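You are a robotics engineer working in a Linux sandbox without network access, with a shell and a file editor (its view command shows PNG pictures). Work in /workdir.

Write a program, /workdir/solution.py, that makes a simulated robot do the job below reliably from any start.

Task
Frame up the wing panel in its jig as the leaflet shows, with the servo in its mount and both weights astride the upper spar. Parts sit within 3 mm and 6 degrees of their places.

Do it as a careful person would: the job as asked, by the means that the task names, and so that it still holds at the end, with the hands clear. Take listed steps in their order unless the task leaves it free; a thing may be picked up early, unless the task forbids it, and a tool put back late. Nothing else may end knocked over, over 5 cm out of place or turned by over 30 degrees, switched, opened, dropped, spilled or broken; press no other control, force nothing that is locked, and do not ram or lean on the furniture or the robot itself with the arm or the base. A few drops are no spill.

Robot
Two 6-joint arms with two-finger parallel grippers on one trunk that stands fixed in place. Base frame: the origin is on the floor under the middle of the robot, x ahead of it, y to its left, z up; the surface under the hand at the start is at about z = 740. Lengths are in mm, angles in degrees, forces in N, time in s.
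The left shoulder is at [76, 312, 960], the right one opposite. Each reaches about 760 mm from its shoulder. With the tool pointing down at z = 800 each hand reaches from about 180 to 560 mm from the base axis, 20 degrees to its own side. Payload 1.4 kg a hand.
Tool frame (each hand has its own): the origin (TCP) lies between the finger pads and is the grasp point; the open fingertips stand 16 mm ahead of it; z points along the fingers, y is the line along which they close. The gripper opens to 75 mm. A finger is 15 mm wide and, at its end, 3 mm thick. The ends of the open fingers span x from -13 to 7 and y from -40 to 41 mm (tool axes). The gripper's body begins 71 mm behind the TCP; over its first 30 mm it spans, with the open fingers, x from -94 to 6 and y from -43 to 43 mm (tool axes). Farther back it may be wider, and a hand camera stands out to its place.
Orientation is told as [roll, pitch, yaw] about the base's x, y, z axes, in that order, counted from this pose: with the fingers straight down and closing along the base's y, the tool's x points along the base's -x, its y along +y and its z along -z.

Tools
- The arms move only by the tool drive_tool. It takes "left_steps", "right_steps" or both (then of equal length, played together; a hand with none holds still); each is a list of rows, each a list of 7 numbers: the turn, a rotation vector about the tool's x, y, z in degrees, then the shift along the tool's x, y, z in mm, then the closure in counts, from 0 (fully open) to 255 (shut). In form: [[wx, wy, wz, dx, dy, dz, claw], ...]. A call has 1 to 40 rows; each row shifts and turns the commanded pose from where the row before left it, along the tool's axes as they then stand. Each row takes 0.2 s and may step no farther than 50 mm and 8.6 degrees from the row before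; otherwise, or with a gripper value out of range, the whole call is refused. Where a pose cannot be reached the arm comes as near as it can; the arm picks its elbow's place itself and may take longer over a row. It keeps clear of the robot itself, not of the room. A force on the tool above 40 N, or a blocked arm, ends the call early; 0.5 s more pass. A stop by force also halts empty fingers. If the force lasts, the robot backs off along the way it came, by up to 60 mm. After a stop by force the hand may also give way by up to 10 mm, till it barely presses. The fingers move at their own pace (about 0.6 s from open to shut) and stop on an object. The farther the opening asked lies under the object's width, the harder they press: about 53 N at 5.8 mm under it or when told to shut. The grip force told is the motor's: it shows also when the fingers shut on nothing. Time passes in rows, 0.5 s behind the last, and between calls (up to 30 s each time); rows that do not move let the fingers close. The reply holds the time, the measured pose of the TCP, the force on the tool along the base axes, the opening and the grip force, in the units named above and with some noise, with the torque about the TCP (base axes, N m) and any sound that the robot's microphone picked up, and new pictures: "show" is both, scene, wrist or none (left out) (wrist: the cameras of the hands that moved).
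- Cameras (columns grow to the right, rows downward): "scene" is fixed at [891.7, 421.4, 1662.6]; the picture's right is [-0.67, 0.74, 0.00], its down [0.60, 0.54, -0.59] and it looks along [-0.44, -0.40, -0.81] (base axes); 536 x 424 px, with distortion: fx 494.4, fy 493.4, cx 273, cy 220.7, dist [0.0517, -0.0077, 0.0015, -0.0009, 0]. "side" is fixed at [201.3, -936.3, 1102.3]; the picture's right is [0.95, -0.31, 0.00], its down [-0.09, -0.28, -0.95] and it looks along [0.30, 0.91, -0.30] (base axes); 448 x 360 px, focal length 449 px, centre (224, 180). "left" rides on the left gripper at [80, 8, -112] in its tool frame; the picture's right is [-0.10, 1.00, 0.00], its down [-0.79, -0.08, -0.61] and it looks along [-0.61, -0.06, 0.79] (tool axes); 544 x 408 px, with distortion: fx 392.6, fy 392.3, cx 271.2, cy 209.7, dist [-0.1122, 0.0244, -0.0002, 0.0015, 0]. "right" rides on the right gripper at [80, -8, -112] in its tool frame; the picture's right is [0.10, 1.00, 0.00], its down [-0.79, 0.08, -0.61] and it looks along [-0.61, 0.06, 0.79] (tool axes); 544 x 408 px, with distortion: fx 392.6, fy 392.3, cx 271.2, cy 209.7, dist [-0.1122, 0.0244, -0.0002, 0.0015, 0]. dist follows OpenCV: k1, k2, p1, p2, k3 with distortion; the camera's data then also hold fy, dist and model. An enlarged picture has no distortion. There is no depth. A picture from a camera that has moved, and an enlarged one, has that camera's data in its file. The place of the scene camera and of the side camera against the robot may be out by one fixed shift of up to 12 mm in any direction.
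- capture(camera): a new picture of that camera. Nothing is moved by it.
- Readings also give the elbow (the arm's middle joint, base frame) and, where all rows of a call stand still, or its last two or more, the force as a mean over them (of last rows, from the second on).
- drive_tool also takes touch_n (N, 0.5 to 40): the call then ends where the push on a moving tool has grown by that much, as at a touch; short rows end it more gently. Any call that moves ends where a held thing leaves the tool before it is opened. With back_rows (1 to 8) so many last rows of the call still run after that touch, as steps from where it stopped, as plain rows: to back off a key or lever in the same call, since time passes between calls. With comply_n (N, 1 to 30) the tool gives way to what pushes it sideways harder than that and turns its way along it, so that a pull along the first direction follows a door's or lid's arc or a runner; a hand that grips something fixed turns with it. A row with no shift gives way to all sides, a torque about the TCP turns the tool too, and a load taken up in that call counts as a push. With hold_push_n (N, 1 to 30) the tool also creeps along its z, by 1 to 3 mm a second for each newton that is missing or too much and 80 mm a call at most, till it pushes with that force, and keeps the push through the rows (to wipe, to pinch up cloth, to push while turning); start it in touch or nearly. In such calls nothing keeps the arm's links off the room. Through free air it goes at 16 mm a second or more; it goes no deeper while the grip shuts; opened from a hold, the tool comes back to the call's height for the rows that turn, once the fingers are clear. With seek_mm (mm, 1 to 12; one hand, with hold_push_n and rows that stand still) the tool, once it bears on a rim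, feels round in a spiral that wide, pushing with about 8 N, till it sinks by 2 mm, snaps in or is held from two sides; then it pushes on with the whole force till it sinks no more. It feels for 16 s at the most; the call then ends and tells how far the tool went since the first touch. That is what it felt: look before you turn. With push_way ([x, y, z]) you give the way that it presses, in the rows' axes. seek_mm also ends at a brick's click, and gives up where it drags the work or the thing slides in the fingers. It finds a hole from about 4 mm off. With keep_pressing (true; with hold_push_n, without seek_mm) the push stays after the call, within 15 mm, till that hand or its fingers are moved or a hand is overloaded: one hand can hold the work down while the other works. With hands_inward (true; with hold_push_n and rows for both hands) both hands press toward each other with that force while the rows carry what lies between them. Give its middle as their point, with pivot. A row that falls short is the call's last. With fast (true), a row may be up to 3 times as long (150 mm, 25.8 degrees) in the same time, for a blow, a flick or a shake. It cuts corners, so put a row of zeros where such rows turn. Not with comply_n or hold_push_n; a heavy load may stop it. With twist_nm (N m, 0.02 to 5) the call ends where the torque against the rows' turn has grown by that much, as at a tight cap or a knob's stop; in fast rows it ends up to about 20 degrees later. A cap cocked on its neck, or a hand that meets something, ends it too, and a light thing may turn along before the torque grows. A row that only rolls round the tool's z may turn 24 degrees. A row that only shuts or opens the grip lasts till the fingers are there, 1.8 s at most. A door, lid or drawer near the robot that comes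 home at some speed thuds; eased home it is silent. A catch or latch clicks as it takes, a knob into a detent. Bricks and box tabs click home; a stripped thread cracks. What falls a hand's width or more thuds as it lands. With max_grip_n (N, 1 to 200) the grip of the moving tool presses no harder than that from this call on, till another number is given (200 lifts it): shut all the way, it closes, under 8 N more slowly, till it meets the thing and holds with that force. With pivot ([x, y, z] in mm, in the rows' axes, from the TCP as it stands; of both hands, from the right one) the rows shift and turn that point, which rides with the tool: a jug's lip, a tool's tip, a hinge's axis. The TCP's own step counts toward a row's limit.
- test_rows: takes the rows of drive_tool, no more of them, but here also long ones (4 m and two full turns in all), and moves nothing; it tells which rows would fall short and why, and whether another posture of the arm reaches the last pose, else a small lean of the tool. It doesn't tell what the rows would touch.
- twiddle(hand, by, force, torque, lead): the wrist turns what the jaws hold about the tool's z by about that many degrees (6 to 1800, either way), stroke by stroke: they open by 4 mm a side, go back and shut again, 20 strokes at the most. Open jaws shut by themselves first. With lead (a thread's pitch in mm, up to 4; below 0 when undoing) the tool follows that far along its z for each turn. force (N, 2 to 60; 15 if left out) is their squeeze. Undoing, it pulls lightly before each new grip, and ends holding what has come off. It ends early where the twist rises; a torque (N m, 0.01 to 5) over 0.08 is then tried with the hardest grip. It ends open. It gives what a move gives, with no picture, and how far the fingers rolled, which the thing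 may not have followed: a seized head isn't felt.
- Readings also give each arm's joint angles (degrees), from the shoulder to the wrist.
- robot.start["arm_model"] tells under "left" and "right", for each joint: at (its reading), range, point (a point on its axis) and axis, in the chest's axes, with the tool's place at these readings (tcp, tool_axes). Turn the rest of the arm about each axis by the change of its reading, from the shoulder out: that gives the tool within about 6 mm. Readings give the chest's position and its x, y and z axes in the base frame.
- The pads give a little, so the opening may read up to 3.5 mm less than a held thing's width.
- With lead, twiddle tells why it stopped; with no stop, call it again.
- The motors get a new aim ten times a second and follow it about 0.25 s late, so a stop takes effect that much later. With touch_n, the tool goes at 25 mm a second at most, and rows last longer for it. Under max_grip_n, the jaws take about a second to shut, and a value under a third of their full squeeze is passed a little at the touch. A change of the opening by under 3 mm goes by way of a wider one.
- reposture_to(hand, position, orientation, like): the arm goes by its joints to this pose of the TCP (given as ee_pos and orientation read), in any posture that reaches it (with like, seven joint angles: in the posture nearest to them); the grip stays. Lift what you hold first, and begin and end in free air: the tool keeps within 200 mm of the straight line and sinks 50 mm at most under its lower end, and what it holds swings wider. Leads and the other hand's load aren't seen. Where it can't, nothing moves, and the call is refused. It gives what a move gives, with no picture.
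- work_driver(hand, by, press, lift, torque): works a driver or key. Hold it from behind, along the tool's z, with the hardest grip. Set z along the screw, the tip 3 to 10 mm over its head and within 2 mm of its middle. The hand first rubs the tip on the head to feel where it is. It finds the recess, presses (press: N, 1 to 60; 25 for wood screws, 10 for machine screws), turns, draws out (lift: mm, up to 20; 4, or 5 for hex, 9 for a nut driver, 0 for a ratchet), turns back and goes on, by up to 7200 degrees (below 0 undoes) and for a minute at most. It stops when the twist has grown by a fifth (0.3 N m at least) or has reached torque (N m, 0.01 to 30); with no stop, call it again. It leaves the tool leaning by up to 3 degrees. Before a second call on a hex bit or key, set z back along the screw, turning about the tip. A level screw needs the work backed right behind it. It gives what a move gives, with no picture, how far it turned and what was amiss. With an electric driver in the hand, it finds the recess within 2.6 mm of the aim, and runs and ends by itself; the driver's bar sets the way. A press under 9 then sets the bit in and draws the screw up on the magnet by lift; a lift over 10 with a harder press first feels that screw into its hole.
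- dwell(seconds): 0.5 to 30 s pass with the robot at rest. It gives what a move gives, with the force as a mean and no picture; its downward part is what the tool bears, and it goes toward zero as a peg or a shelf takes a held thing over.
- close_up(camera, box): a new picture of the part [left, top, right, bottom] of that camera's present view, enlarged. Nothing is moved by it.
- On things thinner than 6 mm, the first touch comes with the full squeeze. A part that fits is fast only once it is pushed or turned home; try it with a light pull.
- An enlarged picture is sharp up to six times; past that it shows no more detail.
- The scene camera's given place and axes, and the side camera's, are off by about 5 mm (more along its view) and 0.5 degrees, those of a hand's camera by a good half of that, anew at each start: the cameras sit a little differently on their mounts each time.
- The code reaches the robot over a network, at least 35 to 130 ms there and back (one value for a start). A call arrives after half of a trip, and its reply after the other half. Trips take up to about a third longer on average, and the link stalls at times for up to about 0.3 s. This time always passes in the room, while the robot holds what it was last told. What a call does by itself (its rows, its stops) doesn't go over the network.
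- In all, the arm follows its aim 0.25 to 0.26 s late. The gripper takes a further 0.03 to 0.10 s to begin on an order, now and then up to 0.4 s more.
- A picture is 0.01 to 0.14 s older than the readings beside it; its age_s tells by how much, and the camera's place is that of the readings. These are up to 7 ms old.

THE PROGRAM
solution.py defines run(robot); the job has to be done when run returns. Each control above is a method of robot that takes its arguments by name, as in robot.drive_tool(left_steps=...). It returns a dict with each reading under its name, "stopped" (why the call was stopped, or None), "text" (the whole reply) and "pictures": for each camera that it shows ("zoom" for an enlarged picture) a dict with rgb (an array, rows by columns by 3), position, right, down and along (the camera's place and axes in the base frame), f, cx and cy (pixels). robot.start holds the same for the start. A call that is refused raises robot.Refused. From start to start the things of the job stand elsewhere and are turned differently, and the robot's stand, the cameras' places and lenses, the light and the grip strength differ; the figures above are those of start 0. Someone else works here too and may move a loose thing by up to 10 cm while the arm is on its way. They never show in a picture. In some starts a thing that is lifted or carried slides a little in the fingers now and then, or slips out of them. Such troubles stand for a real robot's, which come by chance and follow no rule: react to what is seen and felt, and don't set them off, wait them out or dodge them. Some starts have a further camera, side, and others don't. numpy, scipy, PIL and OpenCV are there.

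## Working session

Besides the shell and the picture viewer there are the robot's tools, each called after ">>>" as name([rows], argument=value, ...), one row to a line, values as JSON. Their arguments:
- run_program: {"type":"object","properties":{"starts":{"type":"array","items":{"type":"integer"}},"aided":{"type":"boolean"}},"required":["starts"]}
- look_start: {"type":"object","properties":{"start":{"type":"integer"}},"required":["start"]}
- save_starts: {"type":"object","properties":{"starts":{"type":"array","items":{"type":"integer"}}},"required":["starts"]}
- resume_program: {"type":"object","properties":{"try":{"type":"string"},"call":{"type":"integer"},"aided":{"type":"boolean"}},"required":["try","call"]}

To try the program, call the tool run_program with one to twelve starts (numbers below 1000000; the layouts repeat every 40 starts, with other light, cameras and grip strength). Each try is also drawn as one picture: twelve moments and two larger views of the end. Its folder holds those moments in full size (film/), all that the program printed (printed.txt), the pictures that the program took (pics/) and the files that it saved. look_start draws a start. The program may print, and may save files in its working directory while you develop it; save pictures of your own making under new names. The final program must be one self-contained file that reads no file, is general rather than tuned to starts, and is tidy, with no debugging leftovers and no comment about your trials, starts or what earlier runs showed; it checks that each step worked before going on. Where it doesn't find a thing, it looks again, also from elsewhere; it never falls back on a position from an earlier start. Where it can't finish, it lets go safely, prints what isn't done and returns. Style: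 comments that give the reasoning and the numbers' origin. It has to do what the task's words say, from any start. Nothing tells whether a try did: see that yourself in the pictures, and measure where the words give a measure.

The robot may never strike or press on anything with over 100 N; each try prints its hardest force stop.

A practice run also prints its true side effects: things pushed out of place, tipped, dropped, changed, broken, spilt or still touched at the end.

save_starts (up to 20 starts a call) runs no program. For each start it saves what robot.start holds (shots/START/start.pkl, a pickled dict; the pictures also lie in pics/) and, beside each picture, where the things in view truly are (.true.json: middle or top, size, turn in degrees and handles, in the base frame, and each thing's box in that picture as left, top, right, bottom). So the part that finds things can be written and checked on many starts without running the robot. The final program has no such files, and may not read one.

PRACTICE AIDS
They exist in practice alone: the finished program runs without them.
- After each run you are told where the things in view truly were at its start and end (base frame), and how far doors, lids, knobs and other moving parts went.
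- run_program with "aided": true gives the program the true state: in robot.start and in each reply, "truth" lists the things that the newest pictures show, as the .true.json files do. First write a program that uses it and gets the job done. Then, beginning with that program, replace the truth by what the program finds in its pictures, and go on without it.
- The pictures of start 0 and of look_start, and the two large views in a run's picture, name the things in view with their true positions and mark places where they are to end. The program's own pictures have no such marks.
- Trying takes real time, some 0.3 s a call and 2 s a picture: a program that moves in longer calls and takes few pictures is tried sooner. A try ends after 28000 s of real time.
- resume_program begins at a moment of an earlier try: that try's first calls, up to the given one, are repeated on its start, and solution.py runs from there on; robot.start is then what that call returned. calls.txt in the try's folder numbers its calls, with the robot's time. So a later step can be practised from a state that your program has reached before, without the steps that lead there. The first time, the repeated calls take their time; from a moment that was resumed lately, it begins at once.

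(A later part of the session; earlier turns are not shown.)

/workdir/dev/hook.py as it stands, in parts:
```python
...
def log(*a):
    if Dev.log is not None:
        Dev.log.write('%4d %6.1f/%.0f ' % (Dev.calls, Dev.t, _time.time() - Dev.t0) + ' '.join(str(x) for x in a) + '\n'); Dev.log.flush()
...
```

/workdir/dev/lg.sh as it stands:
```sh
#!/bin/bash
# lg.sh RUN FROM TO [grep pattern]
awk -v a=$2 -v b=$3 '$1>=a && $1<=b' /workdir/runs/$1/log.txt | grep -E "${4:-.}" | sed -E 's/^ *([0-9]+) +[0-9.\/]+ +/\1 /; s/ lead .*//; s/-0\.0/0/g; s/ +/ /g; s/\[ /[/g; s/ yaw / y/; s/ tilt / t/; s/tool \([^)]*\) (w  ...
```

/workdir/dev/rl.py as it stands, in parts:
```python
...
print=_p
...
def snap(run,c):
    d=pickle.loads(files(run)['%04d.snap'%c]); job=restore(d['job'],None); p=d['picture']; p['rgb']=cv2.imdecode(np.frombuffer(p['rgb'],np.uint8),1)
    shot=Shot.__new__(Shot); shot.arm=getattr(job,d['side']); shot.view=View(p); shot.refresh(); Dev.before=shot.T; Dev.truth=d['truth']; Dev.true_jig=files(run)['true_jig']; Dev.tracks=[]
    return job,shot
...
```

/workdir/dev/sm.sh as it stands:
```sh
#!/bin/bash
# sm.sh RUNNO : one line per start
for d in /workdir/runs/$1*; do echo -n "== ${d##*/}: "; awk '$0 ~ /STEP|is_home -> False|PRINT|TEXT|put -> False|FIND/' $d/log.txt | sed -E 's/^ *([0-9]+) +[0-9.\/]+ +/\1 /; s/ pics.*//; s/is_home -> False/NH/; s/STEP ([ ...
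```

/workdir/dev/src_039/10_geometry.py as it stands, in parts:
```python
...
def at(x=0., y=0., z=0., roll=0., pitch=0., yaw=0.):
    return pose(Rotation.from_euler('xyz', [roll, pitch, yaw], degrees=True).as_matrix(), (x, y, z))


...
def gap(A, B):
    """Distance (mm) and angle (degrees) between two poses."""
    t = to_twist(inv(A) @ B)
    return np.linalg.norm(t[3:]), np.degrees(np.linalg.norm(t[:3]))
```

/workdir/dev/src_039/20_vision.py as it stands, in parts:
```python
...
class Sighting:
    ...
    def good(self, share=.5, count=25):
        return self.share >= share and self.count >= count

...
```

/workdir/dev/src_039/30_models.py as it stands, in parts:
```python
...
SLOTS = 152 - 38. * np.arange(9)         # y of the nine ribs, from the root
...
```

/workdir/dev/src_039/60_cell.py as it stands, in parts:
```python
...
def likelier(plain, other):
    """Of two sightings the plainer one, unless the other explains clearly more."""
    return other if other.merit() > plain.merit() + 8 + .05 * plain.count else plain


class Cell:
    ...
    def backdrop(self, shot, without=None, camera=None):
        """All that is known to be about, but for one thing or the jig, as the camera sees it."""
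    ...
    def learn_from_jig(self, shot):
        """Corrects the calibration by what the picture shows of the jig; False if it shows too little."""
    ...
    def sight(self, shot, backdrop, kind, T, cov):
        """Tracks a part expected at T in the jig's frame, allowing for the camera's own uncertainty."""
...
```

```bash
cd /workdir; bash dev/sm.sh 039 | sed 's/[0-9]* no hand can look at [^;]*;//g' | cut -c1-700; for s in 226 210 217; do echo == $s; awk '/REVIEW/{f=1} f' runs/039_start$s/log.txt | grep -E "locate" | cut -c1-130; done
```

```text
== 039_start201: 24 S0;46 S1;66 S2;85 S3;105 S4;123 S5;197 NH;203 S6;241 S7;266 S8;283 S9;298 NH;304 S10;304 FIND;347 NH;350 NH;363 S11;389 S12;408 S13;431 S14;449 S15;449 FIND;458 FIND;478 FIND;483 FIND;520 S16;546 S17;567 NH;570 NH;581 S18;634 The panel is framed up.;
== 039_start202: 21 S0;40 S1;58 S2;75 S3;97 S4;117 S5;136 S6;151 NH;178 S7;193 NH;219 S8;241 S9;260 S10;289 S11;314 S12;335 S13;354 S14;371 S15;371 FIND;377 FIND;416 FIND;420 FIND;445 S16;509 S17;532 S18;604 The panel is framed up.;
== 039_start203: 24 S0;44 S1;64 S2;83 S3;102 NH;108 S4;128 S5;164 NH;188 S6;227 S7;266 S8;286 S9;305 S10;305 FIND;453 S11;493 S12;512 S13;535 S14;552 NH;558 S15;558 FIND;561 FIND;564 FIND;569 FIND;590 S16;608 S17;643 S18;684 NH;715 The panel is framed up.;
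== 039_start205: 24 S0;44 S1;65 S2;81 S3;100 S4;120 S5;155 S6;194 S7;231 S8;250 S9;268 S10;268 FIND;319 S11;346 S12;365 S13;387 NH;395 S14;410 NH;413 NH;420 NH;423 NH;433 S15;433 FIND;439 FIND;470 FIND;474 FIND;501 S16;524 S17;548 S18;631 The panel is framed up.;
== 039_start206: 24 S0;46 S1;65 S2;81 S3;101 S4;120 S5;155 S6;192 S7;232 S8;252 S9;268 S10;268 FIND;300 S11;325 S12;342 NH;350 S13;368 NH;376 S14;396 S15;396 FIND;401 FIND;435 FIND;441 FIND;469 S16;490 S17;512 S18;592 The panel is framed up.;
== 039_start210: 21 S0;44 S1;63 S2;80 S3;99 S4;115 S5;150 S6;189 S7;217 S8;236 S9;252 S10;275 S11;301 S12;323 S13;344 S14;361 S15;361 FIND;370 FIND;374 FIND;376 FIND;445 S16;471 S17;498 S18;590 S18;590 the orange rib is out of place under other parts;590 NOT DONE;
== 039_start211: 21 S0;41 S1;59 S2;72 NH;78 S3;95 S4;111 NH;117 S5;131 NH;157 S6;173 NH;198 S7;213 NH;238 S8;261 S9;274 NH;280 S10;305 S11;330 S12;345 NH;348 NH;359 S13;376 NH;384 S14;402 S15;402 FIND;408 FIND;411 FIND;416 FIND;460 S16;479 S17;541 S18;608 The panel is framed up.;
== 039_start213: 21 S0;41 S1;59 S2;76 S3;92 S4;108 S5;173 S6;191 S7;208 NH;214 S8;229 NH;235 S9;251 S10;291 S11;316 S12;335 S13;359 S14;378 S15;378 FIND;387 FIND;393 FIND;397 FIND;445 S16;465 S17;496 NH;502 S18;523 NH;582 The panel is framed up.;
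== 039_start217: 21 S0;42 S1;60 S2;78 S3;97 S4;117 S5;130 NH;155 S6;193 S7;210 NH;237 S8;260 S9;273 NH;279 S10;308 S11;348 S12;368 S13;389 NH;395 S14;412 S15;412 FIND;418 FIND;443 FIND;448 FIND;477 S16;498 S17;518 NH;521 NH;532 S18;540 the left arm : the held thing left the tool;540 the weight has left the fingers;541 FIND;567 NH;570 NH;613 S18;613 the balsa rib is out of place under other parts;613 NOT DONE;
== 039_start218: 21 S0;40 S1;60 S2;76 S3;92 S4;108 S5;145 S6;164 S7;180 S8;196 S9;212 S10;251 S11;278 S12;299 S13;321 S14;338 S15;338 FIND;343 FIND;573 FIND;578 FIND;618 S16;805 NH;808 NH;817 S17;844 S18;894 NH;901 halted;
== 039_start225: 22 S0;43 S1;64 S2;82 S3;104 NH;111 S4;137 NH;144 S5;173 S6;191 NH;218 S7;236 NH;262 S8;282 S9;298 S10;323 S11;348 S12;372 S13;398 S14;420 S15;420 FIND;435 FIND;481 FIND;485 FIND;492 no hand can grip the mount as it seems to lie;494 FIND;503 no hand can grip the mount as it seems to lie;504 FIND;525 the left arm cannot reach [-133.  -14.   58.];526 the left arm cannot reach [-133.  -14.   64.];533 FIND;534 the left arm would come too near the robot itself;535 the left arm would come too near the robot itself;536 TEXT ["left hand out of reach, approached as far as the arm can: row 5 (row 5: the arm;536 the left arm stopped short: out of reach;537 TEXT ["left hand out of reach,
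== 039_start226: 22 S0;43 S1;63 S2;81 S3;105 S4;129 S5;156 S6;198 S7;238 S8;260 S9;276 S10;310 S11;335 S12;360 S13;383 NH;391 S14;415 S15;415 FIND;424 FIND;455 FIND;458 FIND;474 the left arm would come too near the robot itself;484 the right arm would come too near the robot itself;493 the left arm would come too near the robot itself;503 the right arm would come too near the robot itself;558 S16;582 S17;609 S18;696 S18;696 the orange rib is out of place under other parts;696 NOT DONE;
== 226
 666 1462.7/2414   locate r spruce spar False 0.00 0 [-0|-0] (-25.4 0.2 -0.2|-0.0 -0.0 179.9) 
 667 1462.7/2416   locate l brown rib True 0.83 45 [36|39] (-0.0 151.9 0.0|-0.7 -0.0 -0.1) 
 668 1462.7/2419   locate l brown rib True 0.79 88 [50|65] (-0.9 116.9 0.5|2.2 -0.1 0.8) 
 669 1462.7/2421   locate r orange rib True 0.70 77 [44|50] (-0.6 -38.2 -0.1|5.0 -0.1 -0.1) 
 672 1475.8/2439   locate r orange rib True 0.87 101 [86|86] (-0.8 -37.8 0.0|6.1 -0.1 0.0) 
 675 1488.2/2449   locate r orange rib True 0.88 53 [26|46] (0.5 -1.0 -1.6|-10.4 -0.5 -0.2) 
 677 1496.0/2457   locate r orange rib True 0.89 98 [86|81] (-0.7 0.0 0.1|-0.0 -0.1 -0.0) 
 679 1503.7/2465   locate r balsa rib True 0.98 52 [51|52] (-0.1 -152.0 0.0|0.6 0.0 -0.1) 
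 680 1503.7/2466   locate r balsa rib True 0.89 62 [54|44] (-0.6 -113.9 -0.0|0.6 0.0 0.1) 
 681 1503.7/2467   locate r balsa rib True 0.92 83 [76|76] (-0.5 -76.0 -0.1|0.5 0.1 0.1) 
 682 1503.7/2468   locate l balsa rib True 0.88 65 [56|51] (-0.3 37.8 0.1|-0.2 -0.0 0.0) 
 683 1503.7/2469   locate l balsa rib True 0.80 55 [41|41] (-0.4 75.8 0.0|-0.8 -0.0 -0.1) 
 684 1503.7/2470   locate r leading edge True 0.81 104 [79|60] (-81.9 0.2 0.1|0.0 0.2 -0.0) 
 685 1503.7/2471   locate r trailing edge True 0.99 71 [70|66] (88.9 -0.0 0.1|-0.0 -0.1 0.1) 
 686 1503.7/2472   locate r carbon spar False 0.46 87 [-16|-15] (-55.2 0.4 17.1|0.0 0.0 -179.8) 
 688 1514.5/2482   locate l carbon spar True 0.77 198 [140|141] (-55.5 0.0 17.0|0.0 0.0 -0.1) 
 689 1514.5/2483   locate r carbon spar True 0.80 122 [91|98] (31.6 -0.2 13.5|-0.0 0.0 0.1) 
 690 1514.5/2484   locate r spruce spar True 0.78 79 [57|51] (-25.2 0.7 20.1|-0.0 0.0 -0.1) 
 691 1514.5/2485   locate r mount True 0.89 65 [57|60] (4.2 -19.4 9.7|-0.1 0.0 0.6) 
 692 1514.5/2487   locate r servo True 0.77 56 [39|26] (4.3 -19.4 5.5|0.3 -0.4 -0.2) 
 695 1524.5/2496   locate l weight True 0.99 87 [86|83] (-25.0 95.0 18.0|-0.3 0.2 0.4) 
 696 1524.5/2498   locate r weight True 0.99 88 [87|84] (-25.0 -132.6 18.1|0.4 -0.1 0.1) 
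== 210
 564 1169.0/1934   locate r spruce spar False 0.00 0 [-0|-0] (-25.2 0.4 -0.2|-0.0 0.0 -180.0) 
 565 1169.0/1936   locate l brown rib True 0.87 46 [39|41] (0.2 151.9 0.1|-0.7 -0.0 0.0) 
 566 1169.0/1937   locate l brown rib True 0.76 84 [57|50] (-0.2 114.0 0.1|-1.1 -0.0 -0.2) 
 567 1169.0/1939   locate r orange rib True 0.74 73 [47|41] (-0.6 -37.8 0.0|6.5 0.0 0.0) 
 570 1182.0/1952   locate r orange rib True 0.89 94 [69|82] (-0.6 -37.9 0.0|6.3 -0.4 0.1) 
 573 1194.1/1966   locate r orange rib True 0.83 70 [56|41] (-0.7 -0.1 -0.1|-1.0 0.0 -0.3) 
 574 1194.1/1968   locate r balsa rib True 1.00 52 [52|49] (-0.2 -152.1 -0.1|0.1 -0.0 -0.1) 
 575 1194.1/1969   locate r balsa rib True 0.89 57 [50|51] (-0.7 -113.9 0.0|1.2 -0.0 -0.0) 
 576 1194.1/1971   locate r balsa rib True 0.94 81 [76|76] (-0.6 -76.1 -0.1|0.3 -0.0 -0.2) 
 577 1194.1/1973   locate l balsa rib True 0.87 69 [59|50] (-0.7 37.8 0.1|-0.6 -0.1 -0.1) 
 578 1194.1/1974   locate l balsa rib True 0.83 55 [44|46] (-0.5 75.9 0.0|-0.4 -0.0 0.0) 
 579 1194.1/1975   locate r leading edge True 0.94 164 [111|154] (-83.4 -1.6 2.1|-0.6 -4.3 -0.5) 
 581 1203.7/1985   locate l leading edge True 1.00 146 [146|138] (-81.6 0.5 0.3|0.0 0.0 -0.0) 
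 582 1203.7/1987   locate r trailing edge True 1.00 85 [85|86] (88.3 -0.0 -0.0|-0.0 -0.4 0.0) 
 583 1203.7/1988   locate r carbon spar True 0.74 151 [97|99] (-55.2 -0.3 17.0|-0.0 0.0 0.0) 
 584 1203.7/1990   locate r carbon spar True 0.83 92 [73|64] (31.5 -0.2 13.5|-0.0 0.0 0.1) 
 585 1203.7/1991   locate r spruce spar True 0.87 97 [83|80] (-25.4 1.0 20.1|-0.0 0.0 -0.1) 
 586 1203.7/1993   locate r mount True 0.93 53 [49|48] (4.6 -18.3 10.0|-0.1 0.1 0.4) 
 587 1203.7/1995   locate r servo True 0.75 41 [27|12] (4.6 -18.2 5.7|-0.2 -0.8 -1.4) 
 589 1213.5/2006   locate l weight True 0.99 87 [86|86] (-24.9 95.8 17.9|-0.4 0.1 1.0) 
 590 1213.5/2007   locate r weight True 0.97 84 [81|82] (-25.7 -131.9 18.0|0.1 -0.0 0.5) 
== 217
 587 1233.6/2339   locate r spruce spar False 0.00 0 [-0|-0] (-24.9 0.2 -0.1|-0.0 -0.0 -180.0) 
 588 1233.6/2340   locate l brown rib True 0.91 49 [44|41] (0.1 151.9 0.1|-1.8 -0.0 0.0) 
 589 1233.6/2342   locate l brown rib True 0.74 80 [52|49] (-0.1 113.8 0.1|-1.6 0.0 -0.3) 
 590 1233.6/2344   locate r orange rib True 0.71 72 [42|51] (-0.3 -38.2 -0.1|1.3 -0.0 -0.1) 
 591 1233.6/2345   locate r orange rib True 0.88 74 [64|68] (-0.2 -0.3 -0.2|0.9 0.1 -0.2) 
 592 1233.6/2348   locate r balsa rib True 0.98 46 [45|43] (0.0 -152.1 -0.1|4.0 -0.0 0.0) 
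 595 1244.7/2359   locate r balsa rib True 0.97 96 [93|89] (-0.4 -151.8 0.0|5.5 -0.0 -0.1) 
 598 1254.4/2371   locate r balsa rib True 0.92 58 [53|51] (-0.2 -114.1 0.0|1.5 -0.1 -0.1) 
 599 1254.4/2373   locate r balsa rib True 0.96 89 [85|79] (-0.3 -76.0 0.0|0.7 -0.0 0.1) 
 600 1254.4/2375   locate l balsa rib True 0.87 59 [50|45] (-0.4 37.9 -0.0|-1.2 0.0 -0.1) 
 601 1254.4/2376   locate l balsa rib True 0.88 59 [51|51] (-0.4 75.8 0.1|-0.6 -0.0 0.0) 
 602 1254.4/2378   locate r leading edge True 0.91 165 [121|149] (-82.8 -0.2 1.9|-0.7 -3.6 -0.8) 
 604 1263.9/2387   locate r leading edge True 1.00 155 [155|140] (-81.3 0.4 0.3|0.0 0.0 -0.2) 
 606 1272.5/2397   locate r trailing edge True 0.98 90 [88|85] (88.5 -0.0 0.0|-0.0 -0.6 0.1) 
 607 1272.5/2398   locate r carbon spar True 0.73 150 [94|87] (-54.9 -0.6 16.9|-0.0 0.0 -0.1) 
 608 1272.5/2399   locate r carbon spar True 0.87 109 [92|88] (31.9 -0.4 13.5|-0.0 0.0 0.0) 
 609 1272.5/2400   locate r spruce spar True 0.88 100 [86|87] (-25.1 0.3 20.0|-0.0 0.0 -0.0) 
 610 1272.5/2402   locate r mount True 0.75 45 [30|30] (4.3 -19.7 9.8|0.0 -0.1 0.4) 
 611 1272.5/2403   locate r servo True 0.80 60 [45|28] (4.5 -19.6 5.4|0.3 -1.0 -0.7) 
 612 1272.5/2405   locate l weight True 0.91 68 [61|62] (-24.9 95.1 18.0|-0.5 0.3 -0.5) 
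 613 1272.5/2406   locate r weight True 0.98 86 [84|82] (-24.7 -134.0 17.9|0.6 -0.3 0.6) 
```

```bash
cd /workdir; for d in runs/039_start*; do echo -n "${d##*start}: "; awk '/REVIEW/{f=1} f' $d/log.txt | grep -E "locate . (brown|orange|balsa)" | sed -E 's/.*\(([-0-9.]+) ([-0-9.]+) [-0-9.]+\|([-0-9.]+) .*/\2:\3/' | awk -F: '{printf "%d:%s ", (152-$1)/38+1.5, $2}'; echo; done; cat dev/dv.py | head -60; cat dev/why2.py | head -30
```

```text
201: 1:-1.9 2:-1.1 6:-2.4 5:0.5 9:0.4 8:0.6 7:0.8 4:-1.0 3:-0.9 
202: 1:-0.2 2:-0.5 6:-1.3 5:0.1 9:0.1 8:1.2 7:0.7 4:0.2 3:-0.7 
203: 1:-1.3 2:-1.2 6:-1.9 5:0.2 9:1.0 8:1.5 7:1.0 4:-0.3 3:-0.2 
205: 1:-1.0 2:-1.7 6:1.6 5:0.1 9:0.9 8:1.1 7:1.0 4:-0.9 3:-1.0 
206: 1:-1.6 2:-1.5 6:0.7 5:0.1 9:0.6 8:1.0 7:1.0 4:-1.5 3:-0.4 
210: 1:-0.7 2:-1.1 6:6.5 6:6.3 5:-1.0 9:0.1 8:1.2 7:0.3 4:-0.6 3:-0.4 
211: 1:-2.6 2:-1.5 6:0.6 5:-1.2 9:0.5 8:1.0 7:0.7 4:-1.4 3:-1.0 
213: 1:-0.8 2:-1.2 6:0.1 5:0.4 9:0.7 8:0.5 7:1.1 4:-0.4 3:-0.7 
217: 1:-1.8 2:-1.6 6:1.3 5:0.9 9:4.0 9:5.5 8:1.5 7:0.7 4:-1.2 3:-0.6 
218: 
225: 
226: 1:-0.7 2:2.2 6:5.0 6:6.1 5:-10.4 5:-0.0 9:0.6 8:0.6 7:0.5 4:-0.2 3:-0.8 
import numpy as np, cv2, pickle, glob, json, time, os, sys
np.set_printoptions(precision=2,suppress=True,linewidth=170)
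for f in sorted(glob.glob('/workdir/src/*.py')): exec(compile(open(f).read(),f,'exec'),globals())
def overlay(view,edges_list,scale=2):
    im=cv2.resize(view.rgb.astype(np.uint8),None,fx=scale,fy=scale,interpolation=cv2.INTER_CUBIC)[...,::-1].copy()
    for s in edges_list:
        if not hasattr(s,'edges'): continue
        e=s.edges; P=view.project(e.points)
        for p,f in zip(P,s.found):
            cv2.circle(im,tuple(np.round(((p+.5)*scale-.5)*8).astype(int)),8,(0,255,0) if f else (0,0,255),-1,cv2.LINE_AA,3)
    return im
def sheet(ims,cols,out='/workdir/pics/m.png',scale=1):
    if scale!=1: ims=[cv2.resize(i,None,fx=scale,fy=scale,interpolation=cv2.INTER_AREA) for i in ims]
    h=max(i.shape[0] for i in ims);w=max(i.shape[1] for i in ims)
    W=np.zeros((h*((len(ims)+cols-1)//cols),w*cols,3),np.uint8)
    for k,i in enumerate(ims): W[h*(k//cols):h*(k//cols)+i.shape[0],w*(k%cols):w*(k%cols)+i.shape[1]]=i
    cv2.imwrite(out,W)
class Fake:
    def __init__(s,n): s.start=pickle.load(open(f'/workdir/shots/{n}/start.pkl','rb'))
import sys; sys.path.insert(0,'/workdir/dev')
from tplan import *
import warnings; warnings.simplefilter('ignore')
def why(x,y,kind,T):
    j=world(x,y); j.things=j.things[:15]; th=Thing(kind,T); j.things.append(th); th.T=T=j.relief(T[:3,3],th).settled(kind,T)
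    s=Station(j.relief(T[:3,3],th),kind,Place(T,11,False)); seen=set()
    for g in [g for g in kind.grasps if s.upright(g)]:
        tool=T@g.tool; e=Rotation.from_matrix(tool[:3,:3]@TOOL_DOWN).as_euler('xyz',degrees=True); B=j.calibration.jig@tool
        if chest_gap(B)<-12: continue
        qs=[a.joints_for(tool) for a in j.arms]
        if all(q is None for q in qs): continue
        key=(g.width,tuple(e.round()),s.room(g)[0]<99)
        if key in seen: continue
        seen.add(key)
        print('w',g.width,e.round(),'tip',(g.tool@FINGERTIP)[:3,3].round(1),'gap %.0f'%chest_gap(B),'room',s.room(g),[None if q is None else ('%.0f'%a.chain.ease(q),q.round()) for a,q in zip(j.arms,qs)],['%.1f'%s.ease(a,g) for a in j.arms])
    print(j.left.chain.low,j.left.chain.high)
why(*eval(sys.argv[1]))
```

```bash
cd /workdir; cat dev/ov.py; grep -l "snap" dev/*.py; sed -n 1,30p dev/snap.py 2>/dev/null
```

```text
"""ov.py RUN call [call...]  -> pics/m.png with the overlays (or raw pictures) of these calls"""
import sys, pickle, cv2, numpy as np, glob
d='/workdir/runs/'+sys.argv[1]; F=pickle.load(open(d+'/files.pkl','rb')); ims=[]
for c in sys.argv[2:]:
    raw=c.endswith('r'); c=int(c.rstrip('r'))
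    k=[] if raw else [k for k in F if k.startswith('%04d_'%c)]
    if k: ims.append(cv2.imdecode(np.frombuffer(F[k[-1]],np.uint8),1))
    else:
        im=cv2.imdecode(np.frombuffer(pickle.loads(F['%04d.snap'%c])['picture']['rgb'],np.uint8),1)[...,::-1]
        im=cv2.resize(im,None,fx=1.5,fy=1.5,interpolation=cv2.INTER_CUBIC); cv2.putText(im,str(c),(5,22),0,.7,(0,255,255),2); ims.append(im)
cols=1 if len(ims)==1 else 2 if len(ims)<=4 else 3
if len(ims)>4: ims=[cv2.resize(i,None,fx=2/3,fy=2/3,interpolation=cv2.INTER_AREA) for i in ims]
h=max(i.shape[0] for i in ims);w=max(i.shape[1] for i in ims)
W=np.zeros((h*((len(ims)+cols-1)//cols),w*cols,3),np.uint8)
for k,i in enumerate(ims): W[h*(k//cols):h*(k//cols)+i.shape[0],w*(k%cols):w*(k%cols)+i.shape[1]]=i
cv2.imwrite('/workdir/pics/m.png',W)
dev/build.py
dev/crop.py
dev/ev_across.py
dev/hook.py
dev/ov.py
dev/replay.py
dev/rl.py
dev/t1.py
dev/t2.py
dev/t3.py
dev/t7.py
dev/tfuse.py
dev/tident.py
dev/trev.py
dev/trib.py
dev/tstock.py
dev/tstrip.py
dev/tsweep.py
```

```bash
cd /workdir; cat dev/replay.py | head -40; cat dev/trev.py | head -20
```

```text
"""replay.py RUN[:from-to] ... kinds=weight,servo what=locate,load  : re-runs logged block sightings with the present code"""
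exec(open('/workdir/dev/rl.py').read())
import re
opt=dict(a.split('=') for a in sys.argv[1:] if '=' in a); kinds=opt.get('kinds','weight,servo').split(','); what=opt.get('what','locate,load').split(',')
def parse(s):
    v=[float(x) for x in re.split(r'[ |]',s)]; return at(*v)
ims=[];stats=[]
for run in [a for a in sys.argv[1:] if '=' not in a]:
    lo,hi=0,9999
    if ':' in run: run,r=run.split(':'); lo,hi=map(int,r.split('-')) if '-' in r else (int(r),)*2
    mode=''; name=''; dest=None
    for l in open('/workdir/runs/%s/log.txt'%run):
        m=re.match(r' *(\d+) +\S+ +(.*)',l)
        if not m: continue
        c,t=int(m[1]),m[2]
        if t.split()[0] in ('PICK','CHECK','FIND'): mode=t.split()[0]
        if t.startswith('PLAN'): name=t.split()[1]
        if not lo<=c<=hi: continue
        m=re.match(r'locate . (\w+) (True|False) (\S+) (\d+) \S* \((.*?)\)',t)
        if m and 'locate' in what and m[1] in kinds and mode!='CHECK':
            job,shot=snap(run,c); shot.sees_jig=job.learn_from_jig(shot); old=parse(m[5])
            th=min((x for x in job.things if x.kind.name==m[1] and x.T is not None),key=lambda x:gap(x.T,old)[0]); T0=th.T; ok=job.locate(shot,th,.35); s=Dev.sighting; new=th.T; tag='loc'
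        else:
            m=re.match(r'load (own|side) (True|False) (\S+) (\d+) \S* ?\((.*?)\)',t)
            if not(m and 'load' in what and name in kinds): continue
            job,shot=snap(run,c); shot.sees_jig=job.learn_from_jig(shot); old=parse(m[5]); th=[x for x in job.things if x.holder][0]; across=np.array([1,0,1,0,1,0]); T0=th.where()
            if m[1]=='own': ok=job.sight_load(shot,th,[spread([th.kind.SKEW,2,th.kind.SKEW],[1.5,.5,1.5])],across)
            else: ok=job.sight_load(shot,th,[spread([.1,d,.1],[mm,.15,mm]) for d,mm in ((1.5,1.2),(8,5))],1-across)
            s=Dev.sighting; new=th.where(); tag=m[1]
        d=(np.linalg.norm(apply(new,th.kind.middle)-apply(old,th.kind.middle)),gap(old,new)[1]); stats.append((tag,th.kind.name,float(m[3]),s.share,*d))
        if d[0]>float(opt.get('over',1.2)) or d[1]>3 or str(bool(ok))!=m[2] or hi<9999:
            print(run[-2:],c,tag,th.kind.name,'jig' if shot.sees_jig else '---','old',m[2][0],m[3],m[4],'(%s)'%m[5],'new',str(bool(ok))[0],'%.2f %d'%(s.share,s.count),Dev.alt,fmt(new),'was',fmt(T0))
            im=overlay(shot.view,[s],1); P=shot.pixels(apply(new,th.kind.middle)); x,y=np.clip(P-(100,100),0,(im.shape[1]-200,im.shape[0]-200)).astype(int)
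            im=overlay(shot.view,[s],2)[2*y:2*y+400,2*x:2*x+400].copy(); cv2.putText(im,'%s %d'%(run[-2:],c),(5,22),0,.7,(0,255,255),2); ims.append(im)
for k in sorted({s[:2] for s in stats}):
    a=np.array([s[2:] for s in stats if s[:2]==k]); print(k,len(a),'share old/new',a[:,:2].mean(0),'median shift',np.median(a[:,2:],0))
if ims: sheet(ims[:16],4)
exec(open('/workdir/dev/rl.py').read())
import re
places={k.name:p for n,k,p in STEPS if k in (SERVO,LEADING_EDGE,TRAILING_EDGE)}
for run in sys.argv[1:]:
    out=[]
    for l in open('/workdir/runs/%s/log.txt'%run):
        m=re.match(r' *(\d+) .* locate (.) (servo|leading edge|trailing edge) True .*?\((\S+) (\S+) (\S+)\|',l)
        if m and np.linalg.norm(np.array(m.groups()[3:],float)-places[m[3]].T[:3,3])<2.5:
            job,shot=snap(run,int(m[1])); job.learn_from_jig(shot); kind=KINDS[m[3]]; P=places[m[3]].T
            th=min([t for t in job.things if t.kind is kind],key=lambda t:0); bd=job.backdrop(shot,th)
            a,b=(job.sight(shot,bd,kind,T,kind.SEATED) for T in (P,P@at(yaw=180)))
            out.append('%s%s %.0f(%.2f)/%.0f(%.2f)'%(m[3][0],m[2],a.merit(),a.share,b.merit(),b.share))
    print(run[-3:],' | '.join(out),flush=True); _F.clear()
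```

```bash
cd /workdir; cat > dev/tlean.py <<'E'
exec(open('/workdir/dev/rl.py').read())
import re
run,slot,lo,hi=sys.argv[1],int(sys.argv[2]),int(sys.argv[3]),int(sys.argv[4])
out=[]; tag=''
for l in open('/workdir/runs/%s/log.txt'%run):
    m=re.match(r' *(\d+) +\S+ +(.*)',l)
    if not m: continue
    c,t=int(m[1]),m[2]
    if not lo<=c<=hi: continue
    if re.match(r'(STEP|PUT|NUDGE|LET_GO|CHECK|IS_HOME|PICK|PUSH_OUT)',t): tag=t.split(' pics')[0]; out.append('\n'+tag if 'STEP' in t else tag.lower())
    if t.startswith('look') and 'jig True' in t and tag.split()[0] in ('LET_GO','CHECK','IS_HOME','PUT'):
        job,shot=snap(run,c); job.learn_from_jig(shot); P=at(0,SLOTS[slot-1],0)
        th=min([x for x in job.things if isinstance(x.kind,Rib) and x.T is not None and not x.holder],key=lambda x:gap(x.T,P)[0])
        bd=job.backdrop(shot,th); s=likelier(job.sight(shot,bd,th.kind,P,th.kind.SEATED),job.sight(shot,bd,th.kind,P,th.kind.LYING))
        if s.good(.6,30): out.append('%d%s:%.1f'%(c,shot.arm.side[0],Rotation.from_matrix(s.T[:3,:3]).as_euler('xyz',degrees=True)[0]))
print(run,slot,' '.join(out))
E
(python3 dev/tlean.py 039_start217 9 270 590 > /tmp/a.txt 2>&1 & (python3 dev/tlean.py 039_start210 6 320 560; python3 dev/tlean.py 039_start226 6 500 660) > /tmp/b.txt 2>&1; wait); cat /tmp/a.txt /tmp/b.txt
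```

```text
Traceback (most recent call last):
  File "/workdir/dev/tlean.py", line 11, in <module>
    if t.startswith('look') and 'jig True' in t and tag.split()[0] in ('LET_GO','CHECK','IS_HOME','PUT'):
                                                    ~~~~~~~~~~~^^^
IndexError: list index out of range
039_start210 6 check 321l:-0.5 323r:-3.0 
STEP 13 rear carbon spar pick put 331r:0.2 332l:-1.9 334r:0.1 336r:0.2 is_home 338r:-0.0 339l:-1.1 let_go check 342l:0.1 344r:-2.6 
STEP 14 upper spar pick put 352r:0.0 353l:0.0 355r:0.2 is_home 357r:0.0 358l:-0.4 let_go check 361l:-0.5 
STEP 15 servo mount pick put let_go check pick put 436r:0.4 437l:-0.2 439r:0.7 is_home 441r:8.1 442l:5.4 let_go check 445l:4.7 
STEP 16 servo pick put 462r:6.9 463l:8.7 465r:6.2 is_home 467r:8.4 468l:8.3 let_go check 471l:9.1 
STEP 17 weight by the root pick put is_home 495r:6.9 let_go check 498r:5.9 
STEP 18 weight by the tip pick put let_go check pick put 547r:7.5 548l:4.4 551r:7.5 is_home 557r:6.4 558l:4.7 let_go check
039_start226 6 pick put 522r:1.2 let_go check 529r:1.0 pick put 549r:-0.1 550l:0.0 552r:-0.3 is_home 554r:5.3 555l:8.4 let_go check 558l:3.4 
STEP 16 servo pick put 572r:2.9 573l:8.4 575r:3.0 is_home 578r:6.3 579l:10.1 let_go check 582l:9.4 
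STEP 17 weight by the root pick put 599l:5.7 is_home 606r:5.4 let_go check 609r:5.3 
STEP 18 weight by the tip pick put 626r:5.2 let_go check 635r:5.4 pick put 654r:7.2 655l:11.3 658r:7.3 is_home 660r:6.6
```

```bash
cd /workdir; sed -i "s/tag=''/tag='x'/" dev/tlean.py; python3 dev/tlean.py 039_start217 9 275 590;  bash dev/lg.sh 039_start210 433 446; bash dev/lg.sh 039_start226 549 558;  grep -h "PLAN mount.*final True" runs/039*/log.txt | sed -E 's/.*PLAN mount//' | cut -c1-150
```

```text
039_start217 9 let_go check 279r:-0.1 
STEP 10 leading edge pick put 289r:-1.7 290l:-0.9 292r:-1.2 297r:-1.2 is_home let_go check 306l:-2.8 308r:-0.2 
STEP 11 trailing edge pick put 317l:-2.1 let_go check pick put 331l:-1.7 let_go check 337l:0.3 push_out check 
STEP 12 front carbon spar pick put 357l:-1.5 is_home let_go check 368r:-0.1 
STEP 13 rear carbon spar pick put 377l:-1.5 is_home 389l:-1.3 nudge is_home 392l:-0.9 let_go check 395l:-0.5 
STEP 14 upper spar pick put 404l:-0.5 is_home let_go check 
STEP 15 servo mount pick put 466l:-1.1 is_home 471l:-1.6 let_go check 474l:-1.4 477r:-0.3 
STEP 16 servo pick put 486l:-1.6 is_home 492l:-0.6 let_go check 495l:-0.6 498r:0.1 
STEP 17 weight by the root pick put 508l:-1.4 is_home 518l:-1.2 nudge is_home is_home let_go check 532l:-0.6 
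STEP 18 weight by the tip pick put pick put 556r:-0.3 557l:-1.8 560r:-0.2 is_home 566r:0.0 567l:-2.1 nudge is_home 569r:-0.2 570l:-0.8 573r:-0.2 is_home 581r:0.3 582l:-1.6 let_go check 585l:2.5 587r:4.0 590r:4.2
433 play r 3 tool (-148.9 164.1 8.6|0.1 -20.8 134.9) w 31.0 F [2. 2.5 -0.4] 
433 PUT
434 play r 25 w 30.9 F [-0.9 -0.1 -0.5] held (3.9 -19.9 59.0|-0.4 0.1 0.0)
435 play r 4 w 30.9 F [0.5 -0.1 1. ] held (4.8 -18.2 36.7|0 0.1 0.0)
436 look r 0.97 224 [0.4 -1.3 0.7]
436 load own T 0.87 73 (5.0 -20.4 37.9|-0.3 -0.1 0) slid [-0. -0.1 -0. 0.5 0.1 -0.4] 
437 look l 0.91 204 [0.1 0.1 -0.2]
437 load side T 0.85 29 [24|22] (5.0 -19.8 37.7|-0.3 -0.1 0) slid [0. -0.6 0.4] 
437 LINE_UP
438 play r 7 w 30.9 F [-0.3 -0.6 1. ] held (7.9 -16.5 25.2|5.7 -5.9 -0.3)
439 look r 0.96 234 [-0.1 0.3 0.1]
439 load own T 0.96 79 (7.6 -15.8 25.6|5.6 -6.0 -0.3) slid [0.1 0. 0.1 -0. -0. -0. ] 
440 play r 27 w 30.9 F [-0.7 0.2 1.7] held (3.7 -18.2 10.1|0.1 0.1 -0.1)
440 IS_HOME
441 look r 0.96 225 [0.5 -1.9 -0.1]
441 load own T 0.81 66 (4.1 -21.0 10.7|-0.4 0.1 0.2) slid [-0.1 0.2 -0.3 1. -0.1 -0.9] 
442 look l 0.91 256 [0. 0.1 -0.1]
442 load side T 0.80 56 [42|40] (4.1 -20.6 10.3|-0.2 0.1 0.2) slid [-0.2 -0.2 0.5] 
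442 is_home -> T
442 LET_GO
443 play r 3 tool (3.8 -27.2 31.3|0.1 -20.1 89.7) w 37.3 F [1.1 -0.4 -0.3] 
443 put -> T
444 play r 8 tool (3.0 -26.6 60.2|0.3 -20.1 89.8) w 37.3 F [0.2 1.4 -1. ] 
444 CHECK
445 look l 0.92 294 [-0.2 0. -0.1]
445 locate l mount T 0.89 85 [75|64] (4.4 -20.4 10.1|-0.5 0.1 -0.5) 
445 STEP 16 servo pics 192
445 PLAN servo right tip [-0. -0.4 18.6] from (-188.9 -81.0 20.5|0.2 14.8 -61.8) to (5.0 -16.7 40.1|0 15.0 90.0) cost 9.1 final T open 28 28
445 PICK
446 test every row is in reach
549 look r 0.92 212 [0.3 0. 0.1]
549 load own T 0.73 68 (5.8 -20.0 40.4|0 -0.3 0.1) slid [-0.1 -0. -0.1 -2. 0. -1.3] 
550 look l 0.92 190 [0. 0.1 -0.1]
550 load side T 1.00 32 [32|32] (5.8 -20.6 39.7|-0.3 -0.3 0.1) slid [-0.3 -0.5 0.7] 
550 LINE_UP
551 play r 8 w 31.4 F [-1.2 0.7 0.6] held (9.2 -16.8 26.5|5.6 -6.1 -0.5)
552 look r 0.91 225 [0.1 0.9 0.1]
552 load own T 0.85 82 (8.6 -16.6 26.8|5.6 -6.7 -0.1) slid [-0.7 -0. -0.4 -0. 0.1 0. ] 
553 play r 27 w 31.4 F [1.3 0.2 2. ] held (4.9 -18.0 10.1|0.1 -0.1 -0.2)
553 IS_HOME
554 look r 0.86 181 [-0.3 -0.3 0.3]
554 load own T 0.89 82 (4.7 -19.1 11.0|0.3 -1.3 0.2) slid [-2. 0.2 -0.9 0.3 0.4 -0.5] 
555 look l 0.92 241 [-0. 0. -0.1]
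555 load side T 0.99 70 [69|69] (4.7 -19.3 10.2|0.5 -1.3 0.2) slid [0.2 -0.3 0.8] 
555 is_home -> T
555 LET_GO
556 play r 3 tool (4.1 -17.0 33.9|-0.7 0.3 -90.6) w 37.3 F [0.2 0.6 0.3] 
556 put -> T
557 play r 8 tool (4.1 -17.4 63.8|-0.6 0.2 -90.7) w 37.3 F [0. -0.3 -0.2] 
557 CHECK
558 look l 0.94 265 [-0.1 0. -0. ]
558 locate l mount T 0.98 87 [85|94] (4.6 -19.0 10.0|-0.4 0.3 -0.5) 
558 STEP 16 servo pics 212
558 PLAN servo right tip [0. 0. 18.5] from (-133.2 158.5 20.6|-0.1 0.2 33.3) to (5.0 -17.5 40.2|0.0 0.0 -90.0) cost 4.6 final T open 28 28
558 PICK
 right tip [0.  0.2 6. ] from (-149.6 -17.7 7.6|0.1 -10.1 90.4) to (5.0 -23.1 31.5|0.0 -10.0 90.0) cost 4.1 final True open 48 37
 right tip [0.  0.3 6.1] from (-173.5 90.3 6.6|-0.0 -19.9 142.5) to (5.0 -25.5 30.6|0.0 -20.0 90.0) cost 4.7 final True open 48 37
 right tip [-0.  -0.3  6.1] from (-194.4 -35.5 6.6|-0.1 -20.0 58.1) to (5.0 -25.5 30.6|0.0 -20.0 90.0) cost 4.6 final True open 48 37
 right tip [0.  0.3 6.1] from (-195.9 98.2 6.6|-0.6 -19.7 114.5) to (5.0 -25.5 30.6|0.0 -20.0 90.0) cost 5.2 final True open 48 37
 right tip [-0.  -0.2  6. ] from (-160.8 -161.0 7.6|0.2 -10.2 -47.6) to (5.0 -23.1 31.5|0.0 -10.0 90.0) cost 4.9 final True open 48 37
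 right tip [0.  0.3 6.1] from (-147.8 161.3 6.6|0.0 -20.1 134.5) to (5.0 -25.5 30.6|0.0 -20.0 90.0) cost 5.8 final True open 48 37
 right tip [0.  0.2 6. ] from (-148.5 -109.6 7.6|-0.1 -9.8 90.0) to (5.0 -23.1 31.5|0.0 -10.0 90.0) cost 4.6 final True open 48 37
 left tip [0.  0.3 6.1] from (-150.2 228.8 6.7|-0.0 -19.8 -89.9) to (5.0 -12.5 30.6|0.0 -20.0 -90.0) cost 4.8 final True open 48 37
 right tip [0.  0.2 6. ] from (-222.7 6.6 0.2|-24.1 -8.9 106.5) to (5.0 -23.1 31.5|0.0 -10.0 90.0) cost 5.2 final True open 48 37
 right tip [0.  0.5 6.1] from (-155.9 -14.9 5.3|-0.1 -29.8 145.3) to (5.0 -27.8 29.2|0.0 -30.0 90.0) cost 9.3 final True open 48 37
 right tip [0. 0. 6.] from (-146.4 45.0 8.1|-0.2 0.2 0.3) to (5.0 -17.5 32.0|0.0 0.0 -90.0) cost 9.1 final True open 48 37
```

```bash
cd /workdir; bash dev/lg.sh 039_start217 548 586 | grep -v " look "; python3 dev/ov.py 039_start217 581r 582r 585r 595r
```

```text
549 play r 37 tool (-143.3 245.8 37.5|-0.5 -30.1 72.5) w 41.7 F [-0.3 -0.3 0.9] 
550 locate r weight T 1.00 70 [70|70] (-140.5 262.1 -14.0|0.1 -0.3 72.6) 
551 play r 12 tool (-145.6 246.3 13.4|-0.2 -30.3 72.5) w 41.7 F [0.8 0.3 1.1] 
552 locate r weight T 1.00 73 [73|73] (-140.2 262.7 -14.0|0.1 -0.3 72.5) 
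553 play r 3 tool (-143.7 245.6 12.7|-0.2 -30.4 72.4) w 25.7 F [-0.2 0.3 1.3] 
553 PUT
554 play r 37 w 25.7 F [-3.4 -0.7 -0.9] held (-25.2 -131.1 40.9|-0.1 -0.2 0.5)
555 play r 3 w 25.7 F [-0.6 0.1 -1.8] held (-25.3 -132.7 41.0|-0.2 -0.1 0.3)
556 load own T 1.00 45 (-26.9 -131.5 41.2|-0.3 -0.1 0.7) slid [0. 0. -0.3 0.9 0.4 -1.4] 
557 load side T 1.00 48 [48|48] (-27.3 -131.5 41.5|-0.3 0.7 0.7) slid [0.8 0.1 -0.4] 
557 LINE_UP
558 play r 6 w 25.7 F [-0.4 0. -0.7] held (-23.5 -135.4 31.4|0.0 -0.1 -0.2)
559 play r 3 w 25.7 F [0.7 -0.6 -0.9] held (-23.6 -135.0 31.6|0.0 -0.1 -0.2)
560 load own T 1.00 45 (-23.4 -134.7 31.2|-0.1 -0.2 -0.1) slid [0.2 -0. -0.3 -0. 0.4 -0. ] 
561 play r 7 w 25.7 F [0.2 0.6 -1. ] held (-24.0 -135.0 31.3|0 -0.2 -0.2)
562 play r 3 w 25.7 F [-0.9 -0.2 -1.5] held (-24.2 -134.2 31.3|-0.1 -0.2 -0.2)
563 play r 6 w 25.7 F [-1.4 -1.1 -2.2] held (-25.2 -133.8 30.0|-0.1 0.2 -0.1)
564 play r 3 w 25.7 F [-1.4 -0.4 -0.6] held (-25.2 -133.8 30.1|-0.1 0.2 -0.1)
565 play r 14 w 25.7 F [-0.9 0.6 8.5] held (-19.1 -133.3 27.5|-0.1 -1.3 -0.1)
565 IS_HOME
566 load own T 1.00 46 (-17.9 -133.8 27.9|-0.2 -2.6 -0.2) slid [0.4 -1.2 -0.3 -0.1 0.4 0.4] 
567 load side T 0.96 52 [50|50] (-18.5 -133.8 28.0|-0.2 -1.7 -0.2) slid [0.8 0.2 -0.4] 
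567 is_home -> False
567 NUDGE
568 play r 26 w 25.7 F [-2.5 0.2 2.1] held (-27.0 -136.6 18.2|-0.5 0.4 -0.5)
568 IS_HOME
569 load own T 1.00 33 (-27.3 -136.3 18.0|-0.7 -0.3 -0.5) slid [0.5 -0.8 -0.2 0.4 0.3 -0.1] 
570 load side T 0.86 37 [31|31] (-26.7 -136.3 17.9|-0.7 0 -0.5) slid [0.3 -0.5 0.4] 
570 is_home -> False
570 LINE_UP
571 play r 13 w 25.7 F [0.8 0.2 -0.8] held (-23.9 -132.8 31.9|-0.1 -0.3 0.2)
572 play r 3 w 25.7 F [0.4 0.3 -0.9] held (-23.9 -132.9 32.0|-0.1 -0.3 0.2)
573 load own T 1.00 45 (-23.8 -132.7 31.6|0.4 -0.3 0.8) slid [-0.1 -0. -0.4 -0. 0.4 0. ] 
574 play r 6 w 25.7 F [-0.2 -0.7 -1.5] held (-22.9 -133.5 31.9|-0.1 -0.3 -0.2)
575 play r 3 w 25.7 F [-0.5 1.3 -1.5] held (-23.0 -133.5 31.9|-0.1 -0.3 -0.2)
576 play r 6 w 25.7 F [-0.5 0.1 -1.3] held (-24.0 -133.3 32.1|-0.1 0.0 0.2)
577 play r 3 w 25.7 F [0.4 -0.9 -1.5] held (-24.1 -133.4 32.1|-0.1 0.0 0.2)
578 play r 6 w 25.7 F [0.3 -0.3 -1.5] held (-24.5 -133.1 31.6|0.1 0.1 0.1)
579 play r 3 w 25.7 F [0. 0. -1.8] held (-24.5 -133.1 31.6|0.1 0.1 0.1)
580 play r 15 w 25.7 F [-2.9 0.8 3.8] held (-25.4 -134.1 17.4|-0.2 0.2 -0.2)
580 IS_HOME
581 load own T 0.93 42 (-25.1 -134.1 17.6|-0.4 -0.4 -0.5) slid [0.4 -0.5 -0.2 0.1 0.3 0. ] 
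582 load side T 1.00 40 [40|40] (-25.3 -134.1 17.8|-0.4 0.4 -0.5) slid [0.8 -0.2 -0.3] 
582 is_home -> T
582 LET_GO
583 play r 3 tool (-39.0 -132.0 45.2|0.7 -30.4 -0.6) w 41.6 F [-0.2 0.2 -0.1] 
583 put -> T
584 play r 8 tool (-38.5 -132.5 74.4|0.6 -30.3 -0.3) w 41.6 F [0. 0.5 -0.4] 
584 CHECK
585 locate l weight T 0.95 81 [77|77] (-25.5 -134.5 18.2|-0.6 -0.1 -0.4) 
585 REVIEW
586 play r 32 tool (-149.6 -400.8 170.7|0 -39.9 43.0) w 74.5 F [0.8 0.8 0.8] 
```

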